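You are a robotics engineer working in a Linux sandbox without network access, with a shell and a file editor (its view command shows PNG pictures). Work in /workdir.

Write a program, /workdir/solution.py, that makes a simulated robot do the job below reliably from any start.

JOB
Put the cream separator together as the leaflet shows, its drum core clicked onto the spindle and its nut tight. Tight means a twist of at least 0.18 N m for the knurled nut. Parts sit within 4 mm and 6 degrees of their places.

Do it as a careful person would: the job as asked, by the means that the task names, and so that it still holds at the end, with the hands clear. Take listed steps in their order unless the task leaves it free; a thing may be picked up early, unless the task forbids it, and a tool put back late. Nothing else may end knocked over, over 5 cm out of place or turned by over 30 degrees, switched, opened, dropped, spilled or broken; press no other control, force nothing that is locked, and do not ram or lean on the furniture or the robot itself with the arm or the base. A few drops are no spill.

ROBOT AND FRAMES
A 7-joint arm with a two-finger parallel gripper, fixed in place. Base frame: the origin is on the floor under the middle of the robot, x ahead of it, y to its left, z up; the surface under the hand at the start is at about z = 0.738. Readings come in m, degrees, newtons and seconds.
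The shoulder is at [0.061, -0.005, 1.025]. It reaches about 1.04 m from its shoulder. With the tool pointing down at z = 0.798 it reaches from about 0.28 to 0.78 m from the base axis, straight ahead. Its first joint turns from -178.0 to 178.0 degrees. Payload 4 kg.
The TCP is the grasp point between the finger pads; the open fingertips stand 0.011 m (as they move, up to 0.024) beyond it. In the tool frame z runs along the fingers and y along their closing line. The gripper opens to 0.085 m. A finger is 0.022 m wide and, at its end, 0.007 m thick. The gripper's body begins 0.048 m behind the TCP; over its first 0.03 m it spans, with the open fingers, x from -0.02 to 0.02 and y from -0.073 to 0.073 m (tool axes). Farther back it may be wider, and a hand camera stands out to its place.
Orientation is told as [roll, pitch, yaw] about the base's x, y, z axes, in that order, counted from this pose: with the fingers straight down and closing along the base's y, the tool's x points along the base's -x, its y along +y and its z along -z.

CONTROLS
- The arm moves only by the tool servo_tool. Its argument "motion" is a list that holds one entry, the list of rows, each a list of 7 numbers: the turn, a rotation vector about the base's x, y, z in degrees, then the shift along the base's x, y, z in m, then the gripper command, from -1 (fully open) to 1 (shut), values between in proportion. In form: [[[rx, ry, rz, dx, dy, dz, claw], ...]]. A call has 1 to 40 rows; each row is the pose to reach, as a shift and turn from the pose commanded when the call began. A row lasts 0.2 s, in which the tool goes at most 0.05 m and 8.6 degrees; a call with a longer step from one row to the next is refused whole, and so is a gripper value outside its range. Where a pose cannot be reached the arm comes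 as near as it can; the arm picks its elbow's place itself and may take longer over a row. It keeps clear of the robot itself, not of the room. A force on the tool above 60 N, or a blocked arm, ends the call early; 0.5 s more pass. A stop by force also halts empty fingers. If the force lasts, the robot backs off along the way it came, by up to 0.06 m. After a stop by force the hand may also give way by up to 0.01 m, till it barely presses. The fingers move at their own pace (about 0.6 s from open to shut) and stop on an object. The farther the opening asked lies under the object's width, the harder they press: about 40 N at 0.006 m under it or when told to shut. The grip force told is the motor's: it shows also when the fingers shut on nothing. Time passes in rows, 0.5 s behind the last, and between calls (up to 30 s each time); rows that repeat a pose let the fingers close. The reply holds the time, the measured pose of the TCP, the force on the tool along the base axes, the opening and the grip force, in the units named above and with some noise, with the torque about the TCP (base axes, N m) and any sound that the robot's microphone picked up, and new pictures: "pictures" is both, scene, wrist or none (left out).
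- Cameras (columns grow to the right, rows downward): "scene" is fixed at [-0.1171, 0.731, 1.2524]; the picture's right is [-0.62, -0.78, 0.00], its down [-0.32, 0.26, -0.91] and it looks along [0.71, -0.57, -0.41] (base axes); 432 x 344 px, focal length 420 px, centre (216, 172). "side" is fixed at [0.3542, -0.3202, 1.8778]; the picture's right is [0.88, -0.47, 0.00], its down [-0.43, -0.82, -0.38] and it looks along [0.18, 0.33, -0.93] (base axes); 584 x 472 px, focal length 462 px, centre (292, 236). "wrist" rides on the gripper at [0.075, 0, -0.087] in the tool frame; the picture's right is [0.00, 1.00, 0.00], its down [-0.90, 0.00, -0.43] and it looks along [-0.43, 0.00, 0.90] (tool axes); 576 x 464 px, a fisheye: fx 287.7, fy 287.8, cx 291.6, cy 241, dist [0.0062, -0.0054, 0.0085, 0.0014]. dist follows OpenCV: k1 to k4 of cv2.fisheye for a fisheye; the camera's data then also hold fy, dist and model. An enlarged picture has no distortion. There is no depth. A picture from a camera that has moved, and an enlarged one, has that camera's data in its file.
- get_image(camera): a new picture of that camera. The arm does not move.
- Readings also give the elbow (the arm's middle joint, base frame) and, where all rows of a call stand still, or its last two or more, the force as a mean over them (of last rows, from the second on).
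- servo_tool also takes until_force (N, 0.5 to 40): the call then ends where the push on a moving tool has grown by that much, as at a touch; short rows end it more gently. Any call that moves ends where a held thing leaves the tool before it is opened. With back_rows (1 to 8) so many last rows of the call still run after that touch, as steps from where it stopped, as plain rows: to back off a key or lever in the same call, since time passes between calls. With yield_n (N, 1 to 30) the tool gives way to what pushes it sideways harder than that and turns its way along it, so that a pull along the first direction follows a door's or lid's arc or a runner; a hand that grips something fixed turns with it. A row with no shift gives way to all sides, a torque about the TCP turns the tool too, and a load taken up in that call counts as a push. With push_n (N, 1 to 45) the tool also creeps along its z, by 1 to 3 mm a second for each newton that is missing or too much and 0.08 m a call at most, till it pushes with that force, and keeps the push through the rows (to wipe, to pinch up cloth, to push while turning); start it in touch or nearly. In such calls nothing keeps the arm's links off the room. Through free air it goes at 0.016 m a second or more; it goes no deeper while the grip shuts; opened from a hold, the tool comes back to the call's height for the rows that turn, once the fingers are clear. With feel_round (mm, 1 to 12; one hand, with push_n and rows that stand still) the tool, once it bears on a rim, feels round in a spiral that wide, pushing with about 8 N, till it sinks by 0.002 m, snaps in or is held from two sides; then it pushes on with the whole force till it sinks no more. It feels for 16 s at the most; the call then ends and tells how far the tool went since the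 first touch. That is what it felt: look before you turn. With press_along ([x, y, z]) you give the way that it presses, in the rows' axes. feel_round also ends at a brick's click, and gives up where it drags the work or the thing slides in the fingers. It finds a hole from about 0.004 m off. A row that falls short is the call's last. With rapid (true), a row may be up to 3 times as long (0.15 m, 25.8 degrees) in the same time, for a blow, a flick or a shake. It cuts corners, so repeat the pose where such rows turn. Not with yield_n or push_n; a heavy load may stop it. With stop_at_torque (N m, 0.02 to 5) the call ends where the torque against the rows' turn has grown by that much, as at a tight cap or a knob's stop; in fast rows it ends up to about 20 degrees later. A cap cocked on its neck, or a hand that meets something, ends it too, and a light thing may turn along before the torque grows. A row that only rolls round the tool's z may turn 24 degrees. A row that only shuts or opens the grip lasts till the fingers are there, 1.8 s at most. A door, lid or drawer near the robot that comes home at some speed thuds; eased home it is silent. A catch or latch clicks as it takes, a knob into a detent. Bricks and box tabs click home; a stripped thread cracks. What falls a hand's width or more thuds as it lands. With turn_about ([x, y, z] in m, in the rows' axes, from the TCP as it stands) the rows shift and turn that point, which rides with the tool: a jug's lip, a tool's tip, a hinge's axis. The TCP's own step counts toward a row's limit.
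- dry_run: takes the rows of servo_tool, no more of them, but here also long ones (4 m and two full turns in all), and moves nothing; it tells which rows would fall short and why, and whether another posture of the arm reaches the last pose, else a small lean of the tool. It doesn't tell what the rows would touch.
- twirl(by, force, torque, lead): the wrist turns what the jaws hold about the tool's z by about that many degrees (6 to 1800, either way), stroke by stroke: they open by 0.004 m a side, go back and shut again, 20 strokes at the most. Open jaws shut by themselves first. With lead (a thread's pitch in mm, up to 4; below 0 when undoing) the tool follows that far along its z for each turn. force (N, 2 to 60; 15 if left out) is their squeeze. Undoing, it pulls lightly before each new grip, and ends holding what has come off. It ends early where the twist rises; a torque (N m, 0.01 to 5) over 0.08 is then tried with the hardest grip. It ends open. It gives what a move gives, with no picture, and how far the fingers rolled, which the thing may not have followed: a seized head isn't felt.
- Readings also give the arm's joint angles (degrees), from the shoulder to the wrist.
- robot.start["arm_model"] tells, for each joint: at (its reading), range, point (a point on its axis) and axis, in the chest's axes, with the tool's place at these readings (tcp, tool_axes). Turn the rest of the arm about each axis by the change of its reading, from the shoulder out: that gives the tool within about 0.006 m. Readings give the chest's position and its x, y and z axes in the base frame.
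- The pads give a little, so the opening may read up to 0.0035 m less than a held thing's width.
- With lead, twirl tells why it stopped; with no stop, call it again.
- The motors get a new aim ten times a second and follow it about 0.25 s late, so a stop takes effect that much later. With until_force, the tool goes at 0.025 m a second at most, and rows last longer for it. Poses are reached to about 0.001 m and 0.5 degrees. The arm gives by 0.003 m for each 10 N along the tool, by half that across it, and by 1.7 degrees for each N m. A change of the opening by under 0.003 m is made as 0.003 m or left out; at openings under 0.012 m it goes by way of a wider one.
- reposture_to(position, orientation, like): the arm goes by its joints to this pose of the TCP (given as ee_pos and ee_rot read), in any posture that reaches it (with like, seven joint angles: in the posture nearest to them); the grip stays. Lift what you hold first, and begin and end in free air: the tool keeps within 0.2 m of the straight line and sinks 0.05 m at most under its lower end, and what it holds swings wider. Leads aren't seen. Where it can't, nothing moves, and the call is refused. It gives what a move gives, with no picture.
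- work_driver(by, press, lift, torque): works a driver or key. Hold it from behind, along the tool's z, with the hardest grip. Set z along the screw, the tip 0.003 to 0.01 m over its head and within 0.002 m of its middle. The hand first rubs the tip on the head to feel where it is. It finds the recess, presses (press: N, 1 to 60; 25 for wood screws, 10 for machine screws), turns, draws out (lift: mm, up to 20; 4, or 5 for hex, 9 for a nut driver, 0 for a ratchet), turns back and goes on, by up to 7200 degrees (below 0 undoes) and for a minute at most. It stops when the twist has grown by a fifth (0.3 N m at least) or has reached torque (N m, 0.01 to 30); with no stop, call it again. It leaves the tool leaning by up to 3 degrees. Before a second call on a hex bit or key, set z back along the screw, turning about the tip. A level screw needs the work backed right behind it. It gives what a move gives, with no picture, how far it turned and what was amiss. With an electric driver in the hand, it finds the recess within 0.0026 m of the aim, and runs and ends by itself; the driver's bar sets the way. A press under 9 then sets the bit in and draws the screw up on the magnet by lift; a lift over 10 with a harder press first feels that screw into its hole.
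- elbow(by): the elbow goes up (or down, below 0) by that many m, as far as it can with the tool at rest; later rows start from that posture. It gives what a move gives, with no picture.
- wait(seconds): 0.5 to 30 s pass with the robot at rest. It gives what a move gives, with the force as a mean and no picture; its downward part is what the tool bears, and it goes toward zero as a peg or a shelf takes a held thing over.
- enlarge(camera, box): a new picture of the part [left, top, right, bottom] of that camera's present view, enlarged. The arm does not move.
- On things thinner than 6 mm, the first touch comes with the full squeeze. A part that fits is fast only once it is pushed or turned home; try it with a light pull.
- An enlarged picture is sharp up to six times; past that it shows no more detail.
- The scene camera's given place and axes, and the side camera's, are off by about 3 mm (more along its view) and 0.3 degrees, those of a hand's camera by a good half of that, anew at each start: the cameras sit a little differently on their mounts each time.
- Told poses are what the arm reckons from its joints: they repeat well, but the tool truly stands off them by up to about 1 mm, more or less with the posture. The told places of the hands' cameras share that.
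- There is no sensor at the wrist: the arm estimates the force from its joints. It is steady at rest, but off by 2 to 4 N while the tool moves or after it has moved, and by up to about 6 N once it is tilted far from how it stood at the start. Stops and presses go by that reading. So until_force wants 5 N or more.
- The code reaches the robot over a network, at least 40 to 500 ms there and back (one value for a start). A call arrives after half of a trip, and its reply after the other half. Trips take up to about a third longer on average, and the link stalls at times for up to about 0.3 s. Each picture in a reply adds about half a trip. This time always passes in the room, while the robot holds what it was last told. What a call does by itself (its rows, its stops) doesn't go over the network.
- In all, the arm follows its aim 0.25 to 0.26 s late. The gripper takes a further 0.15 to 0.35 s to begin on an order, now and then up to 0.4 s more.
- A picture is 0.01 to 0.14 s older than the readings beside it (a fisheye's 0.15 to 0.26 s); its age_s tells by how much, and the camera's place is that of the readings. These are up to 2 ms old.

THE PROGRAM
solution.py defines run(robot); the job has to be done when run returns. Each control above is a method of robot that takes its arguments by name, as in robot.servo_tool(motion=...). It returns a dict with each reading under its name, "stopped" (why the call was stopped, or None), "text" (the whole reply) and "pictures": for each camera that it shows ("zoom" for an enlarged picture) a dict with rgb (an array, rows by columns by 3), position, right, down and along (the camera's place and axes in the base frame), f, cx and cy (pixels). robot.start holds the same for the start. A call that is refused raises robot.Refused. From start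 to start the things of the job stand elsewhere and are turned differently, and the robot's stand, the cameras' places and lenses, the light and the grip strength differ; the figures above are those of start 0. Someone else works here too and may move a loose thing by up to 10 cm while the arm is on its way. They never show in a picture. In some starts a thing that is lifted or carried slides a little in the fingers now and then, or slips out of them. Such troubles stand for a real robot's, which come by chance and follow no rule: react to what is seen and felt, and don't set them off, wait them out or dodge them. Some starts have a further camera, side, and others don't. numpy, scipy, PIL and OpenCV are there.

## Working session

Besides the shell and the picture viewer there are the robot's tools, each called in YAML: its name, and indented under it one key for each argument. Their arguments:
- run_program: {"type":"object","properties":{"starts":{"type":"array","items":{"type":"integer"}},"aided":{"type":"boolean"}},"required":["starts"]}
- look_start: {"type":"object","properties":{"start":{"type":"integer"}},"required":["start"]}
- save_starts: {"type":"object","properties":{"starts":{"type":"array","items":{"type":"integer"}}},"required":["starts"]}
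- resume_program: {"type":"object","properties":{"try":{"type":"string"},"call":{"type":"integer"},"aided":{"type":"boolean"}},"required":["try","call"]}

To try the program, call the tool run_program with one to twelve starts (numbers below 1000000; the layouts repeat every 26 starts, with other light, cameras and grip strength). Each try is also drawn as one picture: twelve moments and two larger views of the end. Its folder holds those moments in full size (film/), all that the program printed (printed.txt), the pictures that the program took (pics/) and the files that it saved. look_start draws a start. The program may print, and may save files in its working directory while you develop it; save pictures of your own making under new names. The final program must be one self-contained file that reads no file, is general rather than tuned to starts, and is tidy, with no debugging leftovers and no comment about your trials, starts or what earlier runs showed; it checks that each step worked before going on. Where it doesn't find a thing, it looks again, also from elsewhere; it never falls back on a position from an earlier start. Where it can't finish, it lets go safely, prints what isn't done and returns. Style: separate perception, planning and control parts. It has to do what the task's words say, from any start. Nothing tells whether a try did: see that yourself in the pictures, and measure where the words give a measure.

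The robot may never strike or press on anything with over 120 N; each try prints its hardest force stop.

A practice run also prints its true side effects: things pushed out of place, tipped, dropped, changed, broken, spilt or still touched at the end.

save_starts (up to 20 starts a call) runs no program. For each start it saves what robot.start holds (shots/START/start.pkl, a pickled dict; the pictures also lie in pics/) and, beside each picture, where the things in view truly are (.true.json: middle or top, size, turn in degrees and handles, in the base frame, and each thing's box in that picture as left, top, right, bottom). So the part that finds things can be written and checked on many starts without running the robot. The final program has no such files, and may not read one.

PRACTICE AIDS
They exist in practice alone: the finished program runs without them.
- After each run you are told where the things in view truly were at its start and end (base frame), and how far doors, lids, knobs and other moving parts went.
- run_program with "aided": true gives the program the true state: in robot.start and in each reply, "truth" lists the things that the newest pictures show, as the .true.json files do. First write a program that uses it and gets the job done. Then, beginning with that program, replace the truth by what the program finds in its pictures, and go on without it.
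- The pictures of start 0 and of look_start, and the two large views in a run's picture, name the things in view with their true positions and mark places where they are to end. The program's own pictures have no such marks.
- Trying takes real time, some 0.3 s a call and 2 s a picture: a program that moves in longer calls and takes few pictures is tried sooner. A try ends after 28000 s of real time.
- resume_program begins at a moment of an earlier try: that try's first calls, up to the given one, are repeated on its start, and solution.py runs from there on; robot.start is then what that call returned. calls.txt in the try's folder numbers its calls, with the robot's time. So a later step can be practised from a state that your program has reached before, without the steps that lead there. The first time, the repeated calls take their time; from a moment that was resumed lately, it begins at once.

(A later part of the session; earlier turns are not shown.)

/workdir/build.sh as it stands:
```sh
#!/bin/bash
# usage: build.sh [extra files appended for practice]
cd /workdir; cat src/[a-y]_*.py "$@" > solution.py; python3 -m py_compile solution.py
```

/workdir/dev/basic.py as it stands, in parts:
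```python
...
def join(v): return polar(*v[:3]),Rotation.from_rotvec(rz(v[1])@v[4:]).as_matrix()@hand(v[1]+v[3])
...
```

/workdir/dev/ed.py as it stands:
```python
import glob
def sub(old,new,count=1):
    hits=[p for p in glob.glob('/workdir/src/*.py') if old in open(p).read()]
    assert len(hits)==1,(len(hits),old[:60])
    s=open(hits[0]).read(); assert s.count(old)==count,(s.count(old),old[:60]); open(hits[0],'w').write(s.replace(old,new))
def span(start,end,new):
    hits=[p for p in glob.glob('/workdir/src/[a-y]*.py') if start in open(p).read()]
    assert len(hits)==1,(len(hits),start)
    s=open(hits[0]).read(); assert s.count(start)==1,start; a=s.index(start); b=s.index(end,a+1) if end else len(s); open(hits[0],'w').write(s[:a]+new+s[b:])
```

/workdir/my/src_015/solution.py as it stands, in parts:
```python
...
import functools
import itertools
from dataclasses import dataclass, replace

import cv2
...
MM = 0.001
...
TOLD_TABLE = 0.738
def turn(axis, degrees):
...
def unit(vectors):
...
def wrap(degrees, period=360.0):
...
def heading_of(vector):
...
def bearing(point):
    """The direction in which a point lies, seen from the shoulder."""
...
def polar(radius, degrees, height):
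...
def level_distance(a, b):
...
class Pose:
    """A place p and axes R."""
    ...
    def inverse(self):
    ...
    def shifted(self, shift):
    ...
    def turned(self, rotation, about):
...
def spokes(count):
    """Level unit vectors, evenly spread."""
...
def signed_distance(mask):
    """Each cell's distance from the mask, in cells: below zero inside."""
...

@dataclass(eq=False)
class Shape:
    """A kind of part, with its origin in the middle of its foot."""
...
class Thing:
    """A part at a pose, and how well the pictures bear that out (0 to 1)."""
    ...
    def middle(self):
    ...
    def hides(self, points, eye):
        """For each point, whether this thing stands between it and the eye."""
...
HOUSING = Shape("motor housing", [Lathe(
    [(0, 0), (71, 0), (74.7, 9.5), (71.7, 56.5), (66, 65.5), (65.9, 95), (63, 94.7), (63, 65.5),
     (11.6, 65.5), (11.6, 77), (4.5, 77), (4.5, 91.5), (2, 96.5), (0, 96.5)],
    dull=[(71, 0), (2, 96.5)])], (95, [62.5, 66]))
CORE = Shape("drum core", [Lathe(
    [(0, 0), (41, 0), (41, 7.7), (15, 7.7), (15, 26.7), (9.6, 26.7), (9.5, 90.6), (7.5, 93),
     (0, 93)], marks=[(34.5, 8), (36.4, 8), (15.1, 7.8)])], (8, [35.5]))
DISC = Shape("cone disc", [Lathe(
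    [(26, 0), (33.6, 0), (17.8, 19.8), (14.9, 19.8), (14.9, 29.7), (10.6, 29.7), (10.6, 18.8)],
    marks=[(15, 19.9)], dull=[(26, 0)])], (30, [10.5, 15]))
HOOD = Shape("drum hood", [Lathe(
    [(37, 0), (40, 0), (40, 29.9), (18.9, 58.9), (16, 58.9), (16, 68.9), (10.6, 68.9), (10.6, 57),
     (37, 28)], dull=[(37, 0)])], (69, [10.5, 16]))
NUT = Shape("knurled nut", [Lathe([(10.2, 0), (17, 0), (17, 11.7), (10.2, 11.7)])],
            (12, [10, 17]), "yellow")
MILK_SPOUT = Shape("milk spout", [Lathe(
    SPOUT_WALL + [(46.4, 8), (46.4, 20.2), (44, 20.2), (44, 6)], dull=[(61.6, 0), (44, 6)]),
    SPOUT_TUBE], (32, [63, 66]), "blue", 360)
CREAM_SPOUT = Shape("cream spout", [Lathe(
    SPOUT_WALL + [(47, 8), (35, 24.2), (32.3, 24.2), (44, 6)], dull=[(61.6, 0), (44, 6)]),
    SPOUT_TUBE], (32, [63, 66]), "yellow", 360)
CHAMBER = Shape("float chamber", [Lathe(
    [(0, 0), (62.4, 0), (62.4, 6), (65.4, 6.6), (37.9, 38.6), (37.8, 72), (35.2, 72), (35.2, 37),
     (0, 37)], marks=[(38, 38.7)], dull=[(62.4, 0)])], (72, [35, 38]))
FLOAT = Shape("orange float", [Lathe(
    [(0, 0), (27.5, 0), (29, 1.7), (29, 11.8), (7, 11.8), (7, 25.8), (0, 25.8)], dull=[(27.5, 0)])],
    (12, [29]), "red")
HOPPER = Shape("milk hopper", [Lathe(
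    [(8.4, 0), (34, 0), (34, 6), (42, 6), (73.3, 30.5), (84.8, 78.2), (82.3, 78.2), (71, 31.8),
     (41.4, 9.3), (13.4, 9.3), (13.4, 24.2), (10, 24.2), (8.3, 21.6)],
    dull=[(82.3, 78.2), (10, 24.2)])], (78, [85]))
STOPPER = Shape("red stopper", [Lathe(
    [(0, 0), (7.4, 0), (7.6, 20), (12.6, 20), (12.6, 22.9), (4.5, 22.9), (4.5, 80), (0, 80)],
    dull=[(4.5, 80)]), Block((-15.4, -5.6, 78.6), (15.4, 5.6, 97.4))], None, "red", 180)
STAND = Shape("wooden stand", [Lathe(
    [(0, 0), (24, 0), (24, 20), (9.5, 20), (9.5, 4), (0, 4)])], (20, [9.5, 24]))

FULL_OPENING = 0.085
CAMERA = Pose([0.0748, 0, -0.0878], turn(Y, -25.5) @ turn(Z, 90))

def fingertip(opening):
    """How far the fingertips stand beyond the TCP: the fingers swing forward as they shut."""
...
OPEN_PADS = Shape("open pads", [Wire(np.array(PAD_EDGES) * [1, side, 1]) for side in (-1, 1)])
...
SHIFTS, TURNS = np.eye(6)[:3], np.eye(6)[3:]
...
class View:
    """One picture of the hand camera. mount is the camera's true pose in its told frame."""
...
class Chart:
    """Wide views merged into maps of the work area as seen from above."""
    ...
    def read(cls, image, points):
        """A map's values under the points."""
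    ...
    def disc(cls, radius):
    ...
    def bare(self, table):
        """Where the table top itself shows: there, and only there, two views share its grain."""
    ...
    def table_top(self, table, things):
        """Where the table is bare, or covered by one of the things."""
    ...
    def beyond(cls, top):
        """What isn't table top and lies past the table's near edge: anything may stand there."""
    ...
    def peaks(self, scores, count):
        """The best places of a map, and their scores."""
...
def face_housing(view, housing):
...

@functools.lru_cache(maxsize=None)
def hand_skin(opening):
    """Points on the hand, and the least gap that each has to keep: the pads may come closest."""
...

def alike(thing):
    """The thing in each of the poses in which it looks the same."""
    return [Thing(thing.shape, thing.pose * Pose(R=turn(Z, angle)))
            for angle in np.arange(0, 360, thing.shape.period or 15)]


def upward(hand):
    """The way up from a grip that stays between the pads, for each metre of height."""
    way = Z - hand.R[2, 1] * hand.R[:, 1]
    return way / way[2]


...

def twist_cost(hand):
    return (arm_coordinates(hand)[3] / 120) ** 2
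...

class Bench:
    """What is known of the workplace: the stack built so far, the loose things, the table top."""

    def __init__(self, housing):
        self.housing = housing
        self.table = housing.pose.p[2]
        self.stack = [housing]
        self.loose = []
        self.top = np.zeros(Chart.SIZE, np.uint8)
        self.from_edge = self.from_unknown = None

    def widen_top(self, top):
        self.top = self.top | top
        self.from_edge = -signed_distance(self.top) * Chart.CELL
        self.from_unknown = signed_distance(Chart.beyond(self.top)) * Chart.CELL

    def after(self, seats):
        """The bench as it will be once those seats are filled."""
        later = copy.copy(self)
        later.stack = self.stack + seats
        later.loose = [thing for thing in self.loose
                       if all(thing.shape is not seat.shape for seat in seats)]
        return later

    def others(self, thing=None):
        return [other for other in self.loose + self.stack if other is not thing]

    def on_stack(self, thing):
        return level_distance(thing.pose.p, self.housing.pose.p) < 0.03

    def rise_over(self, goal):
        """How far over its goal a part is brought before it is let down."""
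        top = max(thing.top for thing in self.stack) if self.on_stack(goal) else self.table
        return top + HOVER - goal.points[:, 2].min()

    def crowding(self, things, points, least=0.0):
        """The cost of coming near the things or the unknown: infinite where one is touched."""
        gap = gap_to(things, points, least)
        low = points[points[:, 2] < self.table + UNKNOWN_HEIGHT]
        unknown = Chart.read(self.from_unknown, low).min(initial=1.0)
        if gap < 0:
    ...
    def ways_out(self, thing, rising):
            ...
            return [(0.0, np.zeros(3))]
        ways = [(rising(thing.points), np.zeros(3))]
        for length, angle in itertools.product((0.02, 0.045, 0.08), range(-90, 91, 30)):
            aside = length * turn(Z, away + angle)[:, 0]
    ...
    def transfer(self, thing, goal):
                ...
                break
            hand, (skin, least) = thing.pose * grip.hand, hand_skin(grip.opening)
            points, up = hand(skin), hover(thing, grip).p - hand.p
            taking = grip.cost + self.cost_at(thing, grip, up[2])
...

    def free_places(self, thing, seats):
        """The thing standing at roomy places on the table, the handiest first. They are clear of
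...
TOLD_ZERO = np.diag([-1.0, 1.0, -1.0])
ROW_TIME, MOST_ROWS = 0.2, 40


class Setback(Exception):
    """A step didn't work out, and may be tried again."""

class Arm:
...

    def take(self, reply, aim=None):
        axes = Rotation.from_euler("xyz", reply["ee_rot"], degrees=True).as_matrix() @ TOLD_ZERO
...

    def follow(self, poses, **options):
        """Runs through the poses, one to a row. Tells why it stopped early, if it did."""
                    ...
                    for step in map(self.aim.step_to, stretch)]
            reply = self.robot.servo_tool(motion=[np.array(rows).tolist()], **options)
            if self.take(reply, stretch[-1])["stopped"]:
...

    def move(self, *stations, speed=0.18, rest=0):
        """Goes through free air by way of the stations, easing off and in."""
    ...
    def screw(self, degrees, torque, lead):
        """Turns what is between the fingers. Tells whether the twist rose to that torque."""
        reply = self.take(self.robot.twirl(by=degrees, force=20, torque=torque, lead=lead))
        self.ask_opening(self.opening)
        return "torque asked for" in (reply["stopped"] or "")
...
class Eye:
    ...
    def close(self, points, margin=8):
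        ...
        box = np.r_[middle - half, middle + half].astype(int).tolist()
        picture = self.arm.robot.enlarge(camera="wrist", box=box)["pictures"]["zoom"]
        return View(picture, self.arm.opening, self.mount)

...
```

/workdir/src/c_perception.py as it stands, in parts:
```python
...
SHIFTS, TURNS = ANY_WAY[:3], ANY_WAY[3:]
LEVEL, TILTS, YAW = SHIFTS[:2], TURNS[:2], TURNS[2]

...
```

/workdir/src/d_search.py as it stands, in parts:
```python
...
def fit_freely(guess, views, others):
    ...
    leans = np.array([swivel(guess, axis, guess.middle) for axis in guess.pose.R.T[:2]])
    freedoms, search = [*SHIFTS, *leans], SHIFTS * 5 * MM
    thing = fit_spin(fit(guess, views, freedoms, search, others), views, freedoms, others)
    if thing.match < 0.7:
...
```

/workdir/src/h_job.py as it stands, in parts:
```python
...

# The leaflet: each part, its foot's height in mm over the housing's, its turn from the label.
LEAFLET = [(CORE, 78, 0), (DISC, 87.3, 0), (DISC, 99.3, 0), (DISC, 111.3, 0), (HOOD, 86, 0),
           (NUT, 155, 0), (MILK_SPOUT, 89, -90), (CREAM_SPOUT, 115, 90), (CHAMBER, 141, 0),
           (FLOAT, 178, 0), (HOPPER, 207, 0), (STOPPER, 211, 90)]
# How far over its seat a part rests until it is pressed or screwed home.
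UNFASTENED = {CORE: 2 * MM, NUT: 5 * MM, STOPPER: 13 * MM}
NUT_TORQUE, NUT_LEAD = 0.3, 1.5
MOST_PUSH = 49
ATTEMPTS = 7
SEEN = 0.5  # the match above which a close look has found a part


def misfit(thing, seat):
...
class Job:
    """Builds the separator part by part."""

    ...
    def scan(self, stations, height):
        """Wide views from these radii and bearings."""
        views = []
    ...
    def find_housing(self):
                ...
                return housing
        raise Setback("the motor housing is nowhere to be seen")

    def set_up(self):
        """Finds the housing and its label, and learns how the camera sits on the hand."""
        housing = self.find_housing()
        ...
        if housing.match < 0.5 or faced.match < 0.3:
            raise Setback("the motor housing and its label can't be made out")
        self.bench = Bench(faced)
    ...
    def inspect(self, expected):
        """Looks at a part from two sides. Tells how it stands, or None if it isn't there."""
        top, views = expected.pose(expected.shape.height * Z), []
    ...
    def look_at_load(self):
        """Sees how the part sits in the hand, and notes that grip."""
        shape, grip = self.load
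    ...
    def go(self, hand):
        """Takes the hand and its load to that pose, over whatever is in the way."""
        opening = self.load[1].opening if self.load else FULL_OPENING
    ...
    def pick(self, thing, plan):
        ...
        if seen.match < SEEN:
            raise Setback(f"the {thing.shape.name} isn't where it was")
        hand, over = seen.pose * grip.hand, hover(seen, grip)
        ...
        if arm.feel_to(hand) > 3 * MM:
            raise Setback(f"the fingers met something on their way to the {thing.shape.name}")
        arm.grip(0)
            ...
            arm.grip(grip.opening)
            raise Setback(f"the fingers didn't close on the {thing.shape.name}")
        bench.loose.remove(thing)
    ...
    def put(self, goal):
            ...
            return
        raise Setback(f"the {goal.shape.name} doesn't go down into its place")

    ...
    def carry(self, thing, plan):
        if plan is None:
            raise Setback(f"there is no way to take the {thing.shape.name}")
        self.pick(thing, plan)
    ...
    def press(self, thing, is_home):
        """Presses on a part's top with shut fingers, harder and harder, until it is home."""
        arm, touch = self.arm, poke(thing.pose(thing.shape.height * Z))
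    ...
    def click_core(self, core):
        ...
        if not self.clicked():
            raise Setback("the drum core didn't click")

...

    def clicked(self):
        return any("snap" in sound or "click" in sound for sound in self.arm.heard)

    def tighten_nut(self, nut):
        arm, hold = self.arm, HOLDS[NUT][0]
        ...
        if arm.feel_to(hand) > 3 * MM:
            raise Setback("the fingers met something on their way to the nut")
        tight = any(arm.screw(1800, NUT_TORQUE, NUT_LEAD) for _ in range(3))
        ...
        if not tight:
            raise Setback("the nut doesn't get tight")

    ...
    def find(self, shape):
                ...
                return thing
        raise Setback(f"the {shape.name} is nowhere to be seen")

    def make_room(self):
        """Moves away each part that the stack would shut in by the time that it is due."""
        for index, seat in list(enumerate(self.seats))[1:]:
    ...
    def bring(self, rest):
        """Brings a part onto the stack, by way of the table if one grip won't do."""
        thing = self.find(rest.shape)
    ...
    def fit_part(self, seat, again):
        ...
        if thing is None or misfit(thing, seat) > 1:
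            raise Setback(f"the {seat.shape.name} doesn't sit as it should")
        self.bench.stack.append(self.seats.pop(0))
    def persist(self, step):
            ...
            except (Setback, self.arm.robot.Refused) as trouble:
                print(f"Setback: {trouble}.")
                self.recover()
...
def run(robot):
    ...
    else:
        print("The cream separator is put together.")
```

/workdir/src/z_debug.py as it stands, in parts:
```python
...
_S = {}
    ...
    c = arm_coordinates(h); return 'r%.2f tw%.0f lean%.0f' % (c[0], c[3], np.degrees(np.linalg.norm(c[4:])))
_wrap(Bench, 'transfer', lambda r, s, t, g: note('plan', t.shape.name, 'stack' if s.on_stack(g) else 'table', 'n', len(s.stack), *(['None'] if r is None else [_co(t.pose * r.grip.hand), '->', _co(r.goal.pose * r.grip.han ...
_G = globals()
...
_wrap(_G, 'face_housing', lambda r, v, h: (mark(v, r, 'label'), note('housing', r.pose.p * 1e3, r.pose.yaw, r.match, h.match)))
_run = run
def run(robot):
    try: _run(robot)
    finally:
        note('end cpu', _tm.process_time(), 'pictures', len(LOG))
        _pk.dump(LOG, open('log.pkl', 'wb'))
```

```bash
cd /workdir/dev && cat > _e.py <<'EOF'
from ed import *
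sub('LEVEL, TILTS, YAW = SHIFTS[:2], TURNS[:2], TURNS[2]','LEVEL, YAW = SHIFTS[:2], TURNS[2]')
sub('''FULL_OPENING = 0.085
''','''# The leaflet: each part, its foot's height in mm over the housing's, its turn from the label.
LEAFLET = [(CORE, 78, 0), (DISC, 87.3, 0), (DISC, 99.3, 0), (DISC, 111.3, 0), (HOOD, 86, 0),
           (NUT, 155, 0), (MILK_SPOUT, 89, -90), (CREAM_SPOUT, 115, 90), (CHAMBER, 141, 0),
           (FLOAT, 178, 0), (HOPPER, 207, 0), (STOPPER, 211, 90)]
# How far over its seat a part rests until it is pressed or screwed home.
UNFASTENED = {CORE: 2 * MM, NUT: 5 * MM, STOPPER: 14.5 * MM}
# The parts that only rest on their seats, and the part that covers each.
COVERS = {MILK_SPOUT: CREAM_SPOUT, CREAM_SPOUT: CHAMBER, CHAMBER: HOPPER, FLOAT: HOPPER,
          HOPPER: None}

FULL_OPENING = 0.085
''')
span('@dataclass\nclass Hold:', '@functools.lru_cache(maxsize=None)\ndef hand_skin', '''def front_view(housing):
    return viewpoint(housing.middle, 0.36, bearing(housing.middle), 35, 35)


def resting(seat):
    """A part as it rests on its seat before it is fastened."""
    return seat.shifted(UNFASTENED.get(seat.shape, 0) * Z)


def turn_to(thing, seat):
    """How far a thing has to be turned to face as it should on its seat."""
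    return wrap(seat.pose.yaw - thing.pose.yaw, seat.shape.period) if seat.shape.period else 0.0


def misfit(thing, seat):
    """How far a thing is off its seat: under 1 if it sits well."""
    play = {FLOAT: 2.5, STOPPER: 3.8}.get(seat.shape, 3) * MM
    return max(level_distance(thing.middle, seat.middle) / play, abs(turn_to(thing, seat)) / 4,
               abs(thing.middle[2] - seat.middle[2]) / (3.2 * MM), thing.pose.tilt / 4)


def has_arrived(thing, seat):
    """Whether a thing sits well, or well enough to be turned and pressed or screwed home."""
    if seat.shape not in UNFASTENED:
        return misfit(thing, seat) < 1
    proud = np.clip(thing.pose.p[2] - seat.pose.p[2], 0, UNFASTENED[seat.shape])
    return misfit(thing.spun(turn_to(thing, seat)), seat.shifted(proud * Z)) < 1.5


@dataclass
class Hold:
    """A way to pinch a part, in mm: the radius and height of the place, the part's width there,
    and the height under which the fingertips mustn't come."""

    radius: float
    height: float
    width: float
    floor: float
    slope: float = 0.0
    angles: tuple = range(0, 360, 15)
    play: float = 7.0      # the gap between each pad and the part as the hand comes and goes
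    blind: tuple = (0, 0)  # the leans between which the held part's top hides the rest of it
    cost: float = 0.0


OFF_THE_TUBE = range(-45, 226, 15)
HOLDS = {
    CORE: [Hold(0, 74, 19.2, 60)],
    DISC: [Hold(0, 25.5, 30, 21.3)],
    HOOD: [Hold(0, 64.5, 32, 60.3)],
    NUT: [Hold(0, 6.5, 34, 1.8)],
    MILK_SPOUT: [Hold(64, 22, 5, 12, play=5, angles=OFF_THE_TUBE)],
    CREAM_SPOUT: [Hold(64, 22, 5, 12, play=5, angles=OFF_THE_TUBE)],
    CHAMBER: [Hold(0, 56, 76, 45), Hold(36, 60, 4, 49, cost=3)],
    FLOAT: [Hold(0, 20, 14, 14, play=5.5)],
    HOPPER: [Hold(79.5, 63, 3, 48, slope=14)],
    STOPPER: [Hold(0, 88, 32, 78, angles=(90, 270), blind=(25, 50)),
              Hold(0, 88, 12, 78, angles=(0, 180), blind=(15, 57), cost=0.5)],
}
FALLEN_HOLDS = {
    DISC: [Hold(0, 1, 67, -6, cost=3)],
    HOOD: [Hold(38.5, 12, 3, 3, cost=3)],
    FLOAT: [Hold(0, 6, 58, 0, cost=1)],
    STOPPER: [Hold(0, 50, 9, 43, play=5, cost=2)],
}
LEANS = (0, 10, -10, 20, -20, 30, -30, 38, -38, 45, -45, 52, -52, 60, -60)
HOVER = 0.022
LOW_LIFT = 0.012
UNKNOWN_HEIGHT = 0.29


@dataclass
class Grip:
    """The hand's pose in a part's frame, and the openings on the part and clear of it."""

    shape: Shape
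    hand: Pose
    width: float
    opening: float
    blind: bool
    cost: float

    def load(self, hand):
        """The held part, with the hand at that pose."""
        return Thing(self.shape, hand * self.hand.inverse())


def grips(thing, table):
    """All the grips on a resting thing, whether or not there is room for them."""
    points = thing.pose(thing.shape.fine_points)
    for hold in HOLDS[thing.shape] + ([] if thing.upright else FALLEN_HOLDS.get(thing.shape, [])):
        width, depth = hold.width * MM, (hold.height - hold.floor) * MM
        opening = min(width + 2 * hold.play * MM, FULL_OPENING)
        corners = np.array([(x, 0, fingertip(width)) for x in (-11 * MM, 11 * MM)])
        for angle, side in itertools.product(hold.angles, (0, 180) if hold.radius else (0,)):
            wall = Pose(R=turn(Z, angle)) * Pose(np.array([0, hold.radius, hold.height]) * MM,
                                                 turn(X, -hold.slope) @ turn(Z, side))
            up = (thing.pose * wall).R[2]
            beneath = np.linalg.norm((points - thing.pose(wall.p))[:, :2], axis=1) < 0.02
            floor = max(table + 1.8 * MM, min(points[beneath, 2], default=table) + 0.5 * MM)
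            for lean in LEANS if abs(up[1]) < 0.5 else ():
                pitch = lean + np.degrees(np.arctan2(-up[0], up[2]))
                axes = wall.R @ hand_axes(0, pitch)
                toward_low_corner = np.clip(-axes[2, 0] / 0.3, -1, 1) * max(10 * MM - depth, 0)
                hand = Pose(wall.p, axes) * Pose([-toward_low_corner, 0, depth - fingertip(width)])
                hand = hand.shifted(max(hold.floor * MM - hand(corners)[:, 2].min(), 0)
                                    * wall.R[:, 2])
                hand = hand.shifted(max(floor - thing.pose(hand(corners))[:, 2].min(), 0)
                                    * thing.pose.R[2])
                blind = hold.blind[0] < pitch < hold.blind[1]
                cost = hold.cost + abs(lean) / 12 + 1.5 * blind + 8 * up[1] ** 2
                yield Grip(thing.shape, hand, width, opening, blind, cost)


def attitudes(thing):
    """Groups of axes in which to set a thing down straight ahead of the robot, the best first.

    A fallen part is stood up, or let go of aslant so that it tips onto its foot, or else laid down
    with its top toward the robot.
    """
    yaws, tilt = (0, 60, -60, 120, -120, 180), thing.pose.tilt
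    if thing.upright:
        return [[turn(Z, thing.pose.yaw - bearing(thing.middle) + yaw)
                 for yaw in (yaws if thing.shape.period else [0])]]
    lying = turn(Z, 180 - heading_of(thing.pose.R[:, 2])) @ thing.pose.R
    choices = [(rest, yaws) for rest in ([0] if thing.shape is STOPPER else [0, 22, 44])]
    return [[turn(Z, yaw) @ turn(Y, tilt - rest) @ lying for yaw in some]
            for rest, some in [*choices, (min(tilt, 115), yaws[:3])]]


''')
span('def alike(', 'def upward(', '''def alike(thing):
    """The thing in each of the poses in which it looks the same."""
    return [thing.spun(angle) for angle in np.arange(0, 360, thing.shape.period or 15)]


def droop(shape):
    """How far a held part may come to hang lower than it was taken."""
    return 0.2 * shape.radius


''')
span('class Bench:', '    def crowding(', '''class Bench:
    """What is known of the workplace: the stack built so far, the loose things, the table top."""

    def __init__(self, housing):
        self.housing = housing
        self.table = housing.pose.p[2]
        self.stack = [housing]
        self.seats = [Thing(shape, housing.pose * Pose(height * MM * Z, turn(Z, yaw)))
                      for shape, height, yaw in LEAFLET]  # those still to be filled
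        self.loose = []
        self.phantoms = []  # things that wide views showed and a close look didn't
        self.top = self.bare = np.zeros(Chart.SIZE, np.uint8)
        self.from_edge = self.from_unknown = np.ones(Chart.SIZE, np.float32)

    def note_bare(self, bare):
        self.bare = bare
        self.top = self.top | Chart.table_top(bare, self.loose + [self.housing])
        self.from_edge = -signed_distance(self.top) * Chart.CELL
        self.from_unknown = signed_distance(Chart.beyond(self.top)) * Chart.CELL

    def after(self, steps):
        """The bench as it will be once so many more seats are filled."""
        later = copy.copy(self)
        later.stack, later.seats = self.stack + self.seats[:steps], self.seats[steps:]
        later.loose = [thing for thing in self.loose
                       if all(thing.shape is not seat.shape for seat in self.seats[:steps])]
        return later

    def others(self, thing=None):
        return [other for other in self.loose + self.stack if other is not thing]

    def part(self, shape):
        return next((thing for thing in self.loose if thing.shape is shape), None)

    def missing(self):
        """The shapes that are still wanted, and whose places aren't known."""
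        wanted, known = (Counter(thing.shape for thing in things)
                         for things in (self.seats, self.loose))
        return list((wanted - known).elements())

    def on_stack(self, thing):
        return level_distance(thing.pose.p, self.housing.pose.p) < 0.03

    def rise_over(self, goal):
        """How far over its goal a part is brought before it is let down."""
        top = max(thing.top for thing in self.stack) if self.on_stack(goal) else self.table
        return top + HOVER + droop(goal.shape) - goal.points[:, 2].min()

''')
sub('''        ways = [(rising(thing.points), np.zeros(3))]
''','''        shaft = np.vstack([thing.points + lift * Z for lift in np.arange(0.01, 0.3, 0.01)])
        grazing = 9.0 if gap_to(others, shaft) > -0.7 * MM else np.inf
        ways = [(min(rising(thing.points), grazing), np.zeros(3))]
''')
sub('''                break
            hand, (skin, least)''','''                break
            if grip.blind and self.on_stack(goal):
                continue
            hand, (skin, least)''')
span('    def free_places(', None, '''    def free_places(self, thing, group):
        """The thing at roomy places on the table, in the attitudes of a group, the handiest first.
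        The places differ well, and are clear of all that will be built."""
        taken = (skyline(self.others(thing) + self.seats, 3 * MM) > 0).astype(np.uint8)
        room = np.minimum(signed_distance(taken) * Chart.CELL, self.from_edge)
        places, best = [], {}
        for radius, toward in itertools.product(np.arange(0.36, 0.66, 0.025), range(-90, 140, 3)):
            place = polar(radius, toward, self.table)
            from_stack = level_distance(place, self.housing.pose.p)
            if Chart.read(room, place) < thing.shape.radius + 0.01 or from_stack < 0.15:
                continue
            standing = Thing(thing.shape, Pose(place))
            for index, axes in enumerate(group):
                placed = on_table(standing.turned(turn(Z, toward) @ axes), self.table)
                gap = Chart.read(room, placed.points).min()
                cost = (level_distance(place, thing.middle) + index / 60 - 8 * min(gap, 0.06)
                        - 2 * min(from_stack, 0.24))
                region = index, (radius - 0.35) // 0.1, toward > bearing(self.housing.middle)
                places += [(cost, region, placed)] if gap > 0.012 else []
        for _, region, placed in sorted(places, key=lambda place: place[0]):
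            best.setdefault(region, placed)
        return list(best.values())

    def stopover(self, thing):
        """The best way to set a thing down where it is easy to take again, or None."""
        for group in attitudes(thing):
            plans = (self.transfer(thing, place) for place in self.free_places(thing, group)[:14])
            plans = list(itertools.islice(filter(None, plans), 3))
            if plans:
                return min(plans, key=lambda plan: plan.cost + 0.7 * plans.index(plan))
        return None

    def refuge(self, thing, grip):
        """A place on the table where a held thing can be set down, or None."""
        places = (place for group in attitudes(thing) for place in self.free_places(thing, group))
        return next(filter(None, (self.landing(place, grip)[1] for place in places)), None)

    def hiding_places(self, near):
        """Where a part that went missing near a point may lie: blots on the table come early."""
        tops = skyline(self.others(), 6 * MM)
        area = cv2.morphologyEx(self.top, cv2.MORPH_CLOSE, Chart.disc(0.045))
        blots = cv2.erode(area, Chart.disc(6 * MM)) * (self.bare == 0) * (tops == 0)
        cells = np.dstack(np.indices(Chart.SIZE)[::-1])
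        scores = (cv2.GaussianBlur(blots.astype(float), (0, 0), 10) + area
                  - 0.8 * np.linalg.norm(cells - Chart.cells(near), axis=-1) * Chart.CELL)
        for place, _ in Chart.peaks(scores, 24, apart=0.05):
            around = Chart.read(tops, place + 0.02 * spokes(7)[:, :2])
            yield np.append(place, max(np.median(around), self.table))

    def headroom(self, things, floor=STOPPER.height):
        """A map of the height above which the way is clear of the things and of the unknown."""
        heights = np.maximum(skyline(things, 14 * MM), self.table + floor) + 0.02
        unknown = self.from_unknown < -8 * MM
        return np.maximum(heights, unknown * (self.table + UNKNOWN_HEIGHT))

    def surmised(self):
        """All that is known, and what may already rest on the next seat."""
        return self.others() + [resting(seat) for seat in self.seats[:1]]

    def lookout(self, point, distance, twists):
        """A hand pose in free air from which the camera sees a point, or None."""
        clear, skin = self.headroom(self.surmised()), hand_skin(FULL_OPENING)[0]
        for farther, twist, slant in itertools.product((0, 0.05, 0.11, 0.18), twists, (22, 10)):
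            hand = viewpoint(point, distance + farther, bearing(point) + twist, slant + 13, slant)
            points, eye = hand(skin), hand(CAMERA.p)
            if (in_reach(hand) and np.all(Chart.read(clear, points) < points[:, 2])
                    and not any(other.hides(point[None], eye)[0] for other in self.others())):
                return hand
        return None

    def route(self, start, end, grip=None):
        """Hand poses from start to end: up, over all that stands between, and down.

        A load is kept low and over free table, where a fall would do the least harm.
        """
        skin = [hand_skin(grip.opening if grip else FULL_OPENING)[0][::3], hand_skin(0.0)[0][::9]]
        skin = np.vstack(skin + [grip.load(Pose()).points] if grip else skin)
        low = grip and len(self.missing()) < 2
        clear = self.headroom(self.others() if grip else self.surmised(),
                              0.016 if low else STOPPER.height) + (droop(grip.shape) if grip else 0)
        best, best_cost = None, np.inf
        for aside in (0, 0.06, -0.06, 0.12, -0.12, 0.2, -0.2, 0.28, -0.28):
            poses = [start, *arch(start, end, aside, skin, clear), end]
            lengths = [np.linalg.norm(b.p - a.p) for a, b in zip(poses, poses[1:])]
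            risks = [self.risk(grip.load(pose), clear) if grip else 1 for pose in poses[1:]]
            cost = np.dot(lengths, risks)
            cost += cost < best_cost and 3 * sum(not in_reach(pose, 0.005) for pose in poses)
            best, best_cost = (poses[1:], cost) if cost < best_cost else (best, best_cost)
        return best

    def risk(self, load, clear):
        """How bad a fall from there would be: from high up, onto other things, near the edge."""
        points = load.points
        over_others = np.mean(Chart.read(clear, points) > clear[0, 0])
        near_edge = np.clip(1 - Chart.read(self.from_edge, load.middle) / 0.1, 0, 2)
        return 1 + (points[:, 2].min() - self.table) / 0.04 + 4 * over_others + 6 * near_edge
''')
sub('''def twist_cost(hand):''','''def arch(start, end, aside, skin, clear):
    """Hand poses along a way that bows aside, high enough to keep the skin's points clear."""
    shares = np.linspace(0, 1, 51)
    way = np.linspace(arm_coordinates(start), arm_coordinates(end), len(shares))
    metres = np.array([1, np.radians(way[:, 0].mean())])
    outward, round_about = unit((way[-1, :2] - way[0, :2]) * metres)
    way[:, :2] += np.outer(1 - (2 * shares - 1) ** 4, [-round_about, outward]) * aside / metres
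    needed = way[:, 2] + [np.max(Chart.read(clear, points) - points[:, 2])
                          for points in (hand_at(place)(skin) for place in way)]
    needed[[0, -1]] = np.maximum(needed[[0, -1]], way[[0, -1], 2])
    needed = np.minimum(np.maximum.accumulate(needed), np.maximum.accumulate(needed[::-1])[::-1])
    gone = np.r_[0, np.cumsum(np.linalg.norm(np.diff(way[:, :2], axis=0) * metres, axis=1))]
    way[:, 2] = np.max(needed - 1.8 * np.abs(gone[:, None] - gone), axis=1)
    return [hand_at(place) for place in way]


def twist_cost(hand):''')
sub('''@dataclass
class Transfer:''','''@dataclass(eq=False)
class Transfer:''')
sub('''import itertools
from dataclasses''','''import itertools
from collections import Counter
from dataclasses''')
EOF
python3 _e.py
cat > ../src/h_handling.py <<'EOF'


class Handler:
    """Takes, carries, sets down and fastens the parts."""

    def __init__(self, arm, eye, bench):
        self.arm, self.eye, self.bench = arm, eye, bench
        self.grip = None

    def holding(self):
        return self.grip is not None and self.arm.opening > 1.2 * MM

    def go(self, hand):
        """Takes the hand and its load to that pose, over whatever is in the way."""
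        self.arm.move(*self.bench.route(self.arm.aim, hand, self.grip),
                      speed=CARRYING if self.grip else BRISK, rest=1)

    def look_at_load(self):
        """Sees how the part sits in the hand, and notes that grip."""
        hand, grip = self.arm.pose, self.grip
        load = grip.load(hand)
        if not grip.blind:
            load = fit_in_hand(load, hand, self.eye.close(load.points, 25))
        if not self.holding() or not (grip.blind or load.match > 0.45):
            raise Setback(f"the {grip.shape.name} isn't in the hand as it was taken")
        self.grip = replace(grip, hand=load.pose.inverse() * hand)
        return load

    def grasp(self, thing, plan):
        """Looks at a thing once more from close by, and shuts the fingers on it."""
        if plan is None:
            raise Setback(f"there is no way to take the {thing.shape.name}")
        arm, bench, grip = self.arm, self.bench, plan.grip
        arm.ask_opening(grip.opening)
        self.go(hover(thing, grip).shifted(plan.aside))
        view = self.eye.close(thing.points, 15)
        seen = fit_again(thing, view, bench.others(thing))
        if not borne_out(seen, [view]):
            bench.phantoms.append(thing)
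            raise Setback(f"the {thing.shape.name} isn't where it was")
        hand, over = seen.pose * grip.hand, hover(seen, grip)
        arm.move(over, over.shifted(-0.014 * upward(hand)), speed=SLOW)
        if arm.feel_to(hand) > 3 * MM:
            raise Setback(f"the fingers met something on their way to the {thing.shape.name}")
        arm.grip(0)
        if abs(arm.opening - grip.width) > 3.5 * MM or arm.opening < 1.2 * MM:
            arm.grip(grip.opening)
            raise Setback(f"the fingers didn't close on the {thing.shape.name}")
        bench.loose.remove(thing)
        self.grip = grip
        return seen

    def put(self, goal):
        """Lets the load down onto the goal by feel."""
        arm, rise = self.arm, self.bench.rise_over(goal)
        self.go((goal.pose * self.grip.hand).shifted(rise * Z))
        for aside in np.vstack([np.zeros((2, 3)), 1.3 * MM * spokes(4)]):
            self.look_at_load()
            hand = (goal.pose * self.grip.hand).shifted(aside)
            arm.move(hand.shifted((rise - 0.008) * Z), hand.shifted((rise - 0.017) * Z),
                     speed=CREEPING)
            if (arm.feel_to(hand.shifted(-2 * MM * Z)) < 3.7 * MM
                    or self.look_at_load().middle[2] < goal.middle[2] + 2.5 * MM):
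                return
            arm.move(arm.aim.shifted((hand.p[2] + rise - arm.aim.p[2]) * Z), speed=CREEPING)
        raise Setback(f"the {goal.shape.name} doesn't go down into its place")

    def let_go(self):
        self.arm.ease()
        self.arm.grip(self.grip.opening)
        self.grip = None
        self.arm.move(self.arm.aim.shifted(0.05 * upward(self.arm.aim)), speed=SLOW)

    def carry(self, thing, plan):
        seen, bench = self.grasp(thing, plan), self.bench
        lifted = self.arm.aim.shifted(
            (bench.rise_over(seen) if bench.on_stack(seen) else LOW_LIFT) * Z)
        self.arm.move(lifted, lifted.shifted(plan.aside), lifted.shifted(plan.aside + 0.01 * Z),
                      speed=CREEPING)
        self.put(plan.goal)
        self.let_go()

    def empty(self):
        """Gets the hand up and empty: what it still holds is set down on the table."""
        arm = self.arm
        arm.move(arm.aim.shifted(0.03 * (Z if self.grip else upward(arm.aim))), speed=CREEPING)
        if self.holding():
            place = self.bench.refuge(self.grip.load(arm.pose), self.grip)
            if place:
                self.go((place.pose * self.grip.hand).shifted(0.05 * Z))
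            height = self.grip.load(arm.aim).points[:, 2].min() - self.bench.table
            arm.feel_to(arm.aim.shifted(-(height + 5 * MM) * Z))
            self.let_go()
        self.grip = None

    def press(self, thing, is_home):
        """Presses on a part's top with shut fingers, harder and harder, until it is home."""
        arm, touch = self.arm, poke(thing.crown)
        arm.ask_opening(0)
        self.go(touch.shifted(HOVER * Z))
        arm.move(touch.shifted(0.004 * Z), speed=SLOW)
        for depth in np.arange(4, 65, 4) * MM:
            home = is_home(touch.p[2] - arm.pose.p[2])
            stopped = arm.follow([touch.shifted((left - depth) * Z) for left in (2 * MM, 0)])
            if home or stopped or arm.force[2] > MOST_PUSH:
                break
        arm.move(touch.shifted(HOVER * Z), speed=SLOW)

    def click_core(self, core):
        self.press(core, lambda sunk: self.arm.clicked())
        if not self.arm.clicked():
            raise Setback("the drum core didn't click")

    def tighten_nut(self, nut):
        arm, hold = self.arm, HOLDS[NUT][0]
        hand = Pose(nut.pose.p + (hold.floor * MM + fingertip(hold.width * MM)) * Z,
                    hand_axes(bearing(nut.middle)))
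        arm.ask_opening((hold.width + 2 * hold.play) * MM)
        self.go(hand.shifted(0.035 * Z))
        arm.move(hand.shifted(0.015 * Z), speed=SLOW)
        if arm.feel_to(hand) > 3 * MM:
            raise Setback("the fingers met something on their way to the nut")
        tight = any(arm.screw(1800, NUT_TORQUE, NUT_LEAD) for _ in range(3))
        arm.move(arm.aim.shifted(0.04 * Z), speed=SLOW)
        if not tight:
            raise Setback("the nut doesn't get tight")

    def push_stopper(self, stopper, seat):
        """Turns the stopper where it stands until its handle lies right, and pushes it home."""
        if abs(turn_to(stopper, seat)) > 3:
            self.grasp(stopper, self.bench.transfer(stopper, stopper))
            held = self.look_at_load()
            self.arm.move(self.arm.aim.turned(turn(Z, turn_to(held, seat)), held.crown))
            self.let_go()
        way = stopper.pose.p[2] - seat.pose.p[2]
        if way > 2 * MM:
            self.press(stopper, lambda sunk: sunk > way - 2 * MM)

    def fasten(self, thing, seat):
        if thing.shape is CORE:
            self.click_core(thing)
        elif thing.shape is NUT:
            self.tighten_nut(thing)
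        else:
            self.push_stopper(thing, seat)


def scan(arm, eye, stations, height):
    """Wide views from these radii and bearings."""
    for radius, toward in stations:
        arm.move(overlook(radius, toward, height), rest=1)
        yield eye.wide()


def find_housing(arm, eye):
    bearings, views = (40, 10, 65, -20, -45, 90, -70), []
    arm.unwind(overlook(radius, toward, TOLD_TABLE + height)
               for radius, height in ((0.36, 0.3), (0.44, 0.26), (0.44, 0.38))
               for toward in bearings)
    for view in scan(arm, eye, [(0.36, toward) for toward in bearings], TOLD_TABLE + 0.3):
        views.append(view)
        housing = spot_housing(views, TOLD_TABLE) if len(views) > 1 else None
        if housing and housing.match > 0.4:
            return housing
    raise Setback("the motor housing is nowhere to be seen")


def measure_housing(arm, eye):
    """Finds the housing and its label, and learns how the camera sits on the hand."""
    housing = find_housing(arm, eye)
    arm.move(front_view(housing), rest=1)
    label, pads, views = eye.close(housing.points), eye.close(arm.pose(OPEN_PADS.points), 20), []
    for distance, twist, lean, slant in ((0.26, -80, 35, 25), (0.18, -80, 5, 0), (0.17, 0, 25, 10),
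                                         (0.18, 80, 5, 0), (0.26, 80, 35, 25)):
        hand = viewpoint(housing.crown, distance, bearing(housing.middle) + twist, lean, slant)
        if in_reach(hand):
            arm.move(hand, rest=1)
            views.append(eye.close(housing.points[HOUSING.points[:, 2] > 0.07]))
    mount, housing = calibrate(housing, views, pads)
    label.camera = label.told * mount
    faced = face_housing(label, housing)
    if housing.match < 0.5 or faced.match < 0.3:
        raise Setback("the motor housing and its label can't be made out")
    eye.mount = mount
    return faced


class Scout:
    """Moves the camera about, to find the loose parts and to check the stack."""

    def __init__(self, arm, eye, bench):
        self.arm, self.eye, self.bench = arm, eye, bench
        self.patterns = itertools.cycle([(0, 1), (0.04, 0.85), (-0.03, 1.2)])

    def go(self, hand):
        self.arm.ask_opening(FULL_OPENING)
        self.arm.move(*self.bench.route(self.arm.aim, hand), rest=1)

    def inspect(self, expected):
        """Looks at a part from two sides. Tells how it stands, or None if it isn't there."""
        top, views = np.append(expected.middle[:2], expected.top + 2 * MM), []
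        for side in (-1, 1):
            hand = self.bench.lookout(top, 0.19 + expected.shape.size / 2,
                                      side * np.array([50, 30, 85, 120, 15]))
            if hand:
                self.go(hand)
                views.append(self.eye.close(expected.points, 20))
        others = self.bench.others(expected)
        thing = fit_freely(expected, views, others) if views else None
        return thing if thing and borne_out(thing, views) and not is_among(thing, others) else None

    def check_seat(self):
        """Notes and tells what rests on the next seat."""
        bench, seat = self.bench, self.bench.seats[0]
        bench.loose = [thing for thing in bench.loose if not bench.on_stack(thing)]
        thing = self.inspect(seat.shifted(UNFASTENED.get(seat.shape, 0) / 2 * Z))
        if thing is None or thing.pose.p[2] < seat.pose.p[2] - 4.5 * MM:
            return None
        bench.loose.insert(0, thing)
        return thing

    def chart_table(self):
        """Wide views of the table, from other places each time."""
        bench, (shift, spread) = self.bench, next(self.patterns)
        stations = [(radius + shift, bearing(bench.housing.middle) + aside * spread)
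                    for radius, aside in ((0.36, 4), (0.36, -18), (0.36, -42), (0.62, -42),
                                          (0.62, -20), (0.62, 2), (0.62, 22), (0.36, 28))]
        height = max(bench.table + 0.31, *(thing.top + 0.05 for thing in bench.surmised()))
        self.go(overlook(*stations[0], height))
        return Chart(list(scan(self.arm, self.eye, stations, height)))

    def glimpses(self, shape, near):
        """Looks closely at one place after another, and tells of each thing like that shape."""
        for place in self.bench.hiding_places(near):
            hand = self.bench.lookout(place + 0.012 * Z, 0.3, (0, 50, -50, 100, -100))
            if hand:
                self.go(hand)
                view = self.eye.close(place + (0.045 + shape.size) * spokes(8))
                thing = spot_fallen(shape, view, place, self.bench.others())
                if borne_out(thing, [view]):
                    yield thing

    def search(self):
        """Finds the loose things afresh."""
        bench, near, former = self.bench, self.arm.pose.p, self.bench.loose
        seated, chart = self.check_seat(), self.chart_table()
        bench.loose = [seated] if seated else []
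        found = take_stock(chart, bench.table, bench.missing() + [STAND], bench.others(),
                           bench.phantoms)
        bench.loose += [thing for thing in found if thing.upright]
        bench.note_bare(chart.bare(bench.table))
        for shape in bench.missing():
            hints = [thing for thing in found + former
                     if thing.shape is shape and not is_among(thing, bench.loose)]
            sightings = map(self.inspect, itertools.chain(hints, self.glimpses(shape, near)))
            bench.loose[:0] = itertools.islice(filter(None, sightings), 1)

    def review(self):
        """Looks at the parts that only rest on the stack, from the bottom up. Tells each seat, and
        what is seen on it."""
        bench = self.bench
        built = [thing.shape for thing in bench.others() if bench.on_stack(thing)]
        for seat in (seat for seat in bench.stack if seat.shape in COVERS):
            if COVERS[seat.shape] not in built:
                yield seat, self.inspect(seat)
            elif seat.shape in SPOUTS:
                self.go(front_view(bench.housing))
                yield seat, fit_spin(seat, [self.eye.close(seat.points)], [], bench.others(seat))
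            elif seat.shape is FLOAT and STOPPER not in built:
                self.go(viewpoint(seat.crown, 0.23, bearing(seat.crown), 25, 0))
                yield seat, seat.shifted(stem_offset(self.eye.close(seat.crown[None]), seat))

    def first_fault(self):
        """The lowest seat whose part has been knocked out of place, or None."""
        return next((seat for seat, thing in self.review()
                     if thing is None or misfit(thing, seat) > 1.1), None)
EOF
rm ../src/h_job.py; cat > ../src/j_job.py <<'EOF'


# ----------------------------------------------------------------------------------------------
# Job
# ----------------------------------------------------------------------------------------------

MOST_SETBACKS = 7  # in a row
MOST_STEPS = 30


def persist(step):
    """Tries a step until it works. The step is told whether an earlier attempt went wrong."""
    for attempt in range(MOST_SETBACKS):
        try:
            return step(attempt > 0)
        except Setback as trouble:
            print(f"Setback: {trouble}.")
    raise Setback("too many setbacks in a row")


class Job:
    """Builds the separator part by part."""

    def __init__(self, robot):
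        arm = self.arm = Arm(robot)
        eye = Eye(arm)
        self.bench = Bench(persist(lambda again: measure_housing(arm, eye)))
        self.handler, self.scout = Handler(arm, eye, self.bench), Scout(arm, eye, self.bench)

    def find(self, shape):
        thing = self.bench.part(shape)
        if thing is None:
            raise Setback(f"the {shape.name} is nowhere to be seen")
        return thing

    def set_aside(self, thing, plan):
        self.handler.carry(thing, plan)
        self.bench.loose.insert(0, plan.goal)
        if not plan.goal.upright:
            self.scout.search()

    def make_room(self):
        """Moves away each part that the stack would shut in by the time that it is due."""
        bench = self.bench
        for index, seat in list(enumerate(bench.seats))[1:]:
            thing = bench.part(seat.shape)
            if thing and level_distance(thing.middle, seat.middle) < 0.25:
                later = bench.after(index).transfer(thing, seat) if thing.upright else None
                if later is None or later.cost > 8:
                    plan = bench.stopover(thing)
                    if plan and (later is None or plan.cost < later.cost - 3):
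                        self.set_aside(thing, plan)

    def bring(self, seat):
        """Brings a part onto the stack, by way of the table if one grip won't do."""
        for _ in range(4):
            thing = self.find(seat.shape)
            plan = self.bench.transfer(thing, resting(seat)) if thing.pose.tilt < 40 else None
            if plan:
                self.arm.heard.clear()
                return self.handler.carry(thing, plan)
            self.set_aside(thing, self.bench.stopover(thing))
        raise Setback(f"no grip brings the {seat.shape.name} to its seat")

    def clear_seat(self):
        """Sets aside the part that lies on the next seat, if one does."""
        thing = self.bench.part(self.bench.seats[0].shape)
        if thing and self.bench.on_stack(thing):
            self.set_aside(thing, self.bench.stopover(thing))

    def mend(self):
        """Takes the stack down to the lowest part that has been knocked out of place."""
        bench = self.bench
        while True:
            if bench.seats[0].shape is HOPPER:
                self.clear_seat()
            fault = self.scout.first_fault()
            if fault is None:
                return
            print(f"The {fault.shape.name} has shifted, and is fitted anew.")
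            while fault in bench.stack:
                self.clear_seat()
                bench.seats.insert(0, bench.stack.pop())
                self.scout.check_seat()

    def fit_next(self, again):
        """One attempt at the leaflet's next step; again tells that an earlier one went wrong."""
        bench, seat = self.bench, self.bench.seats[0]
        if again:
            self.handler.empty()
        if again or bench.part(seat.shape) is None:
            self.scout.search()
        thing = self.find(seat.shape)
        if not has_arrived(thing, seat):
            if again or seat.shape is STOPPER:
                self.mend()
                seat = bench.seats[0]
            if seat.shape in (MILK_SPOUT, HOPPER):
                self.make_room()
            self.bring(seat)
            thing = self.scout.check_seat()
        if seat.shape in UNFASTENED and thing and has_arrived(thing, seat):
            self.handler.fasten(thing, seat)
            thing = self.scout.check_seat()
        if thing is None or misfit(thing, seat) > 1:
            raise Setback(f"the {seat.shape.name} doesn't sit as it should")
        bench.loose.remove(thing)
        bench.stack.append(bench.seats.pop(0))

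    def build(self):
        """Goes through the leaflet and draws the hand back. Tells which seats aren't in order."""
        bench, fault = self.bench, None
        with contextlib.suppress(Setback):
            for _ in range(MOST_STEPS):
                if bench.seats:
                    persist(self.fit_next)
            fault = persist(lambda again: self.scout.first_fault())
        with contextlib.suppress(Setback):
            persist(lambda again: self.handler.empty())
            self.scout.go(overlook(0.33, bearing(bench.housing.middle), bench.table + 0.33))
        return [fault] * bool(fault) + bench.seats


def run(robot):
    try:
        undone = [seat.shape for seat in Job(robot).build()]
    except Setback:
        undone = [shape for shape, _, _ in LEAFLET]
    if undone:
        print("Not done:", ", ".join(shape.name for shape in undone))
    else:
        print("The cream separator is put together.")
EOF
cat > _e.py <<'EOF'
from ed import *
sub('''ROW_TIME, MOST_ROWS = 0.2, 40
''','''ROW_TIME, MOST_ROWS = 0.2, 40
BRISK, CARRYING, SLOW, CREEPING = 0.18, 0.12, 0.06, 0.04  # metres a second
NUT_TORQUE, NUT_LEAD = 0.3, 1.5
MOST_PUSH = 49
''')
sub('speed=0.18, rest=0','speed=BRISK, rest=0')
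sub('''    def take(self, reply, aim=None):''','''    def call(self, control, **arguments):
        try:
            return control(**arguments)
        except self.robot.Refused as refusal:
            raise Setback(f"a call was refused ({refusal})") from refusal

    def take(self, reply, aim=None):''')
sub('reply = self.robot.servo_tool(motion=[np.array(rows).tolist()], **options)','reply = self.call(self.robot.servo_tool, motion=[np.array(rows).tolist()], **options)')
sub('''        reply = self.take(self.robot.twirl(by=degrees, force=20, torque=torque, lead=lead))
''','''        reply = self.call(self.robot.twirl, by=degrees, force=20, torque=torque, lead=lead)
        self.take(reply)
''')
sub('''    def follow(self, poses''','''    def clicked(self):
        return any("snap" in sound or "click" in sound for sound in self.heard)

    def follow(self, poses''')
sub('''        picture = self.arm.robot.enlarge(camera="wrist", box=box)["pictures"]["zoom"]
        return View(picture,''','''        reply = self.arm.call(self.arm.robot.enlarge, camera="wrist", box=box)
        return View(reply["pictures"]["zoom"],''')
sub('''def front_view(housing):''','''def overlook(radius, toward, height):
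    """The hand pose at that place from which the camera looks straight down."""
    return Pose(polar(radius, toward, height), hand_axes(toward, 25))


def front_view(housing):''')
sub('''    freedoms, search = [*SHIFTS, *leans], SHIFTS * 5 * MM
''','''    freedoms = [*SHIFTS, *leans]
    search = [*LEVEL * 5 * MM, SHIFTS[2] * (5 * MM + UNFASTENED.get(guess.shape, 0) / 2)]
''')
s=open('/workdir/src/z_debug.py').read()
s=s.replace("_run = run","""_wrap(_G, 'spot_fallen', lambda r, sh, v, p, o: (mark(v, r, 'hunt'), note('  hunt', sh.name, v.index, p * 1e3, r.middle * 1e3, 'tilt', r.pose.tilt, 'm', r.match, 'cpu', _S['dt'])))
_wrap(_G, 'stem_offset', lambda r, v, s: (mark(v, s.shifted(r), 'peer'), note('  peer', v.index, r * 1e3)))
_wrap(_G, 'fit_spin', lambda r, t, V, f, o=(): len(f) or (mark(V[0], r, 'tube'), note('  tube', V[0].index, wrap(r.pose.yaw - t.pose.yaw), 'm', r.match)))
_wrap(Bench, 'stopover', lambda r, s, t: note('stopover', t.shape.name, 'tilt', t.pose.tilt, *(['None'] if r is None else [_co(t.pose * r.grip.hand), '->', _co(r.goal.pose * r.grip.hand), r.goal.middle * 1e3, 'tilt', r.goal.pose.tilt, 'w', r.grip.width * 1e3, 'cost', float(r.cost)]), 'cpu', _S['dt']))
_run = run""")
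s=s.replace("lambda r, s, t, g: note('plan'","lambda r, s, t, g: s.on_stack(g) and note('plan'").replace("'stack' if s.on_stack(g) else 'table', ","")
s=s.replace("    try: _run(robot)\n","    try: _run(robot)\n    except Exception:\n        import traceback; note(traceback.format_exc()); raise\n")
open('/workdir/src/z_debug.py','w').write(s)
EOF
python3 _e.py; cd .. && ./build.sh src/z_debug.py && python3 -m pyflakes solution.py 2>&1 | head; awk 'length>100' <(cat src/[a-y]_*.py)
```

```text
python3.13: No module named pyflakes
            np.add.at(kernel, (cells.imag.astype(int), cells.real.astype(int)), doubled * rotor ** 2)
    pivot, roll = (swivel(guess, about, pinch) for about in (closing, unit(np.cross(closing, axis))))
```

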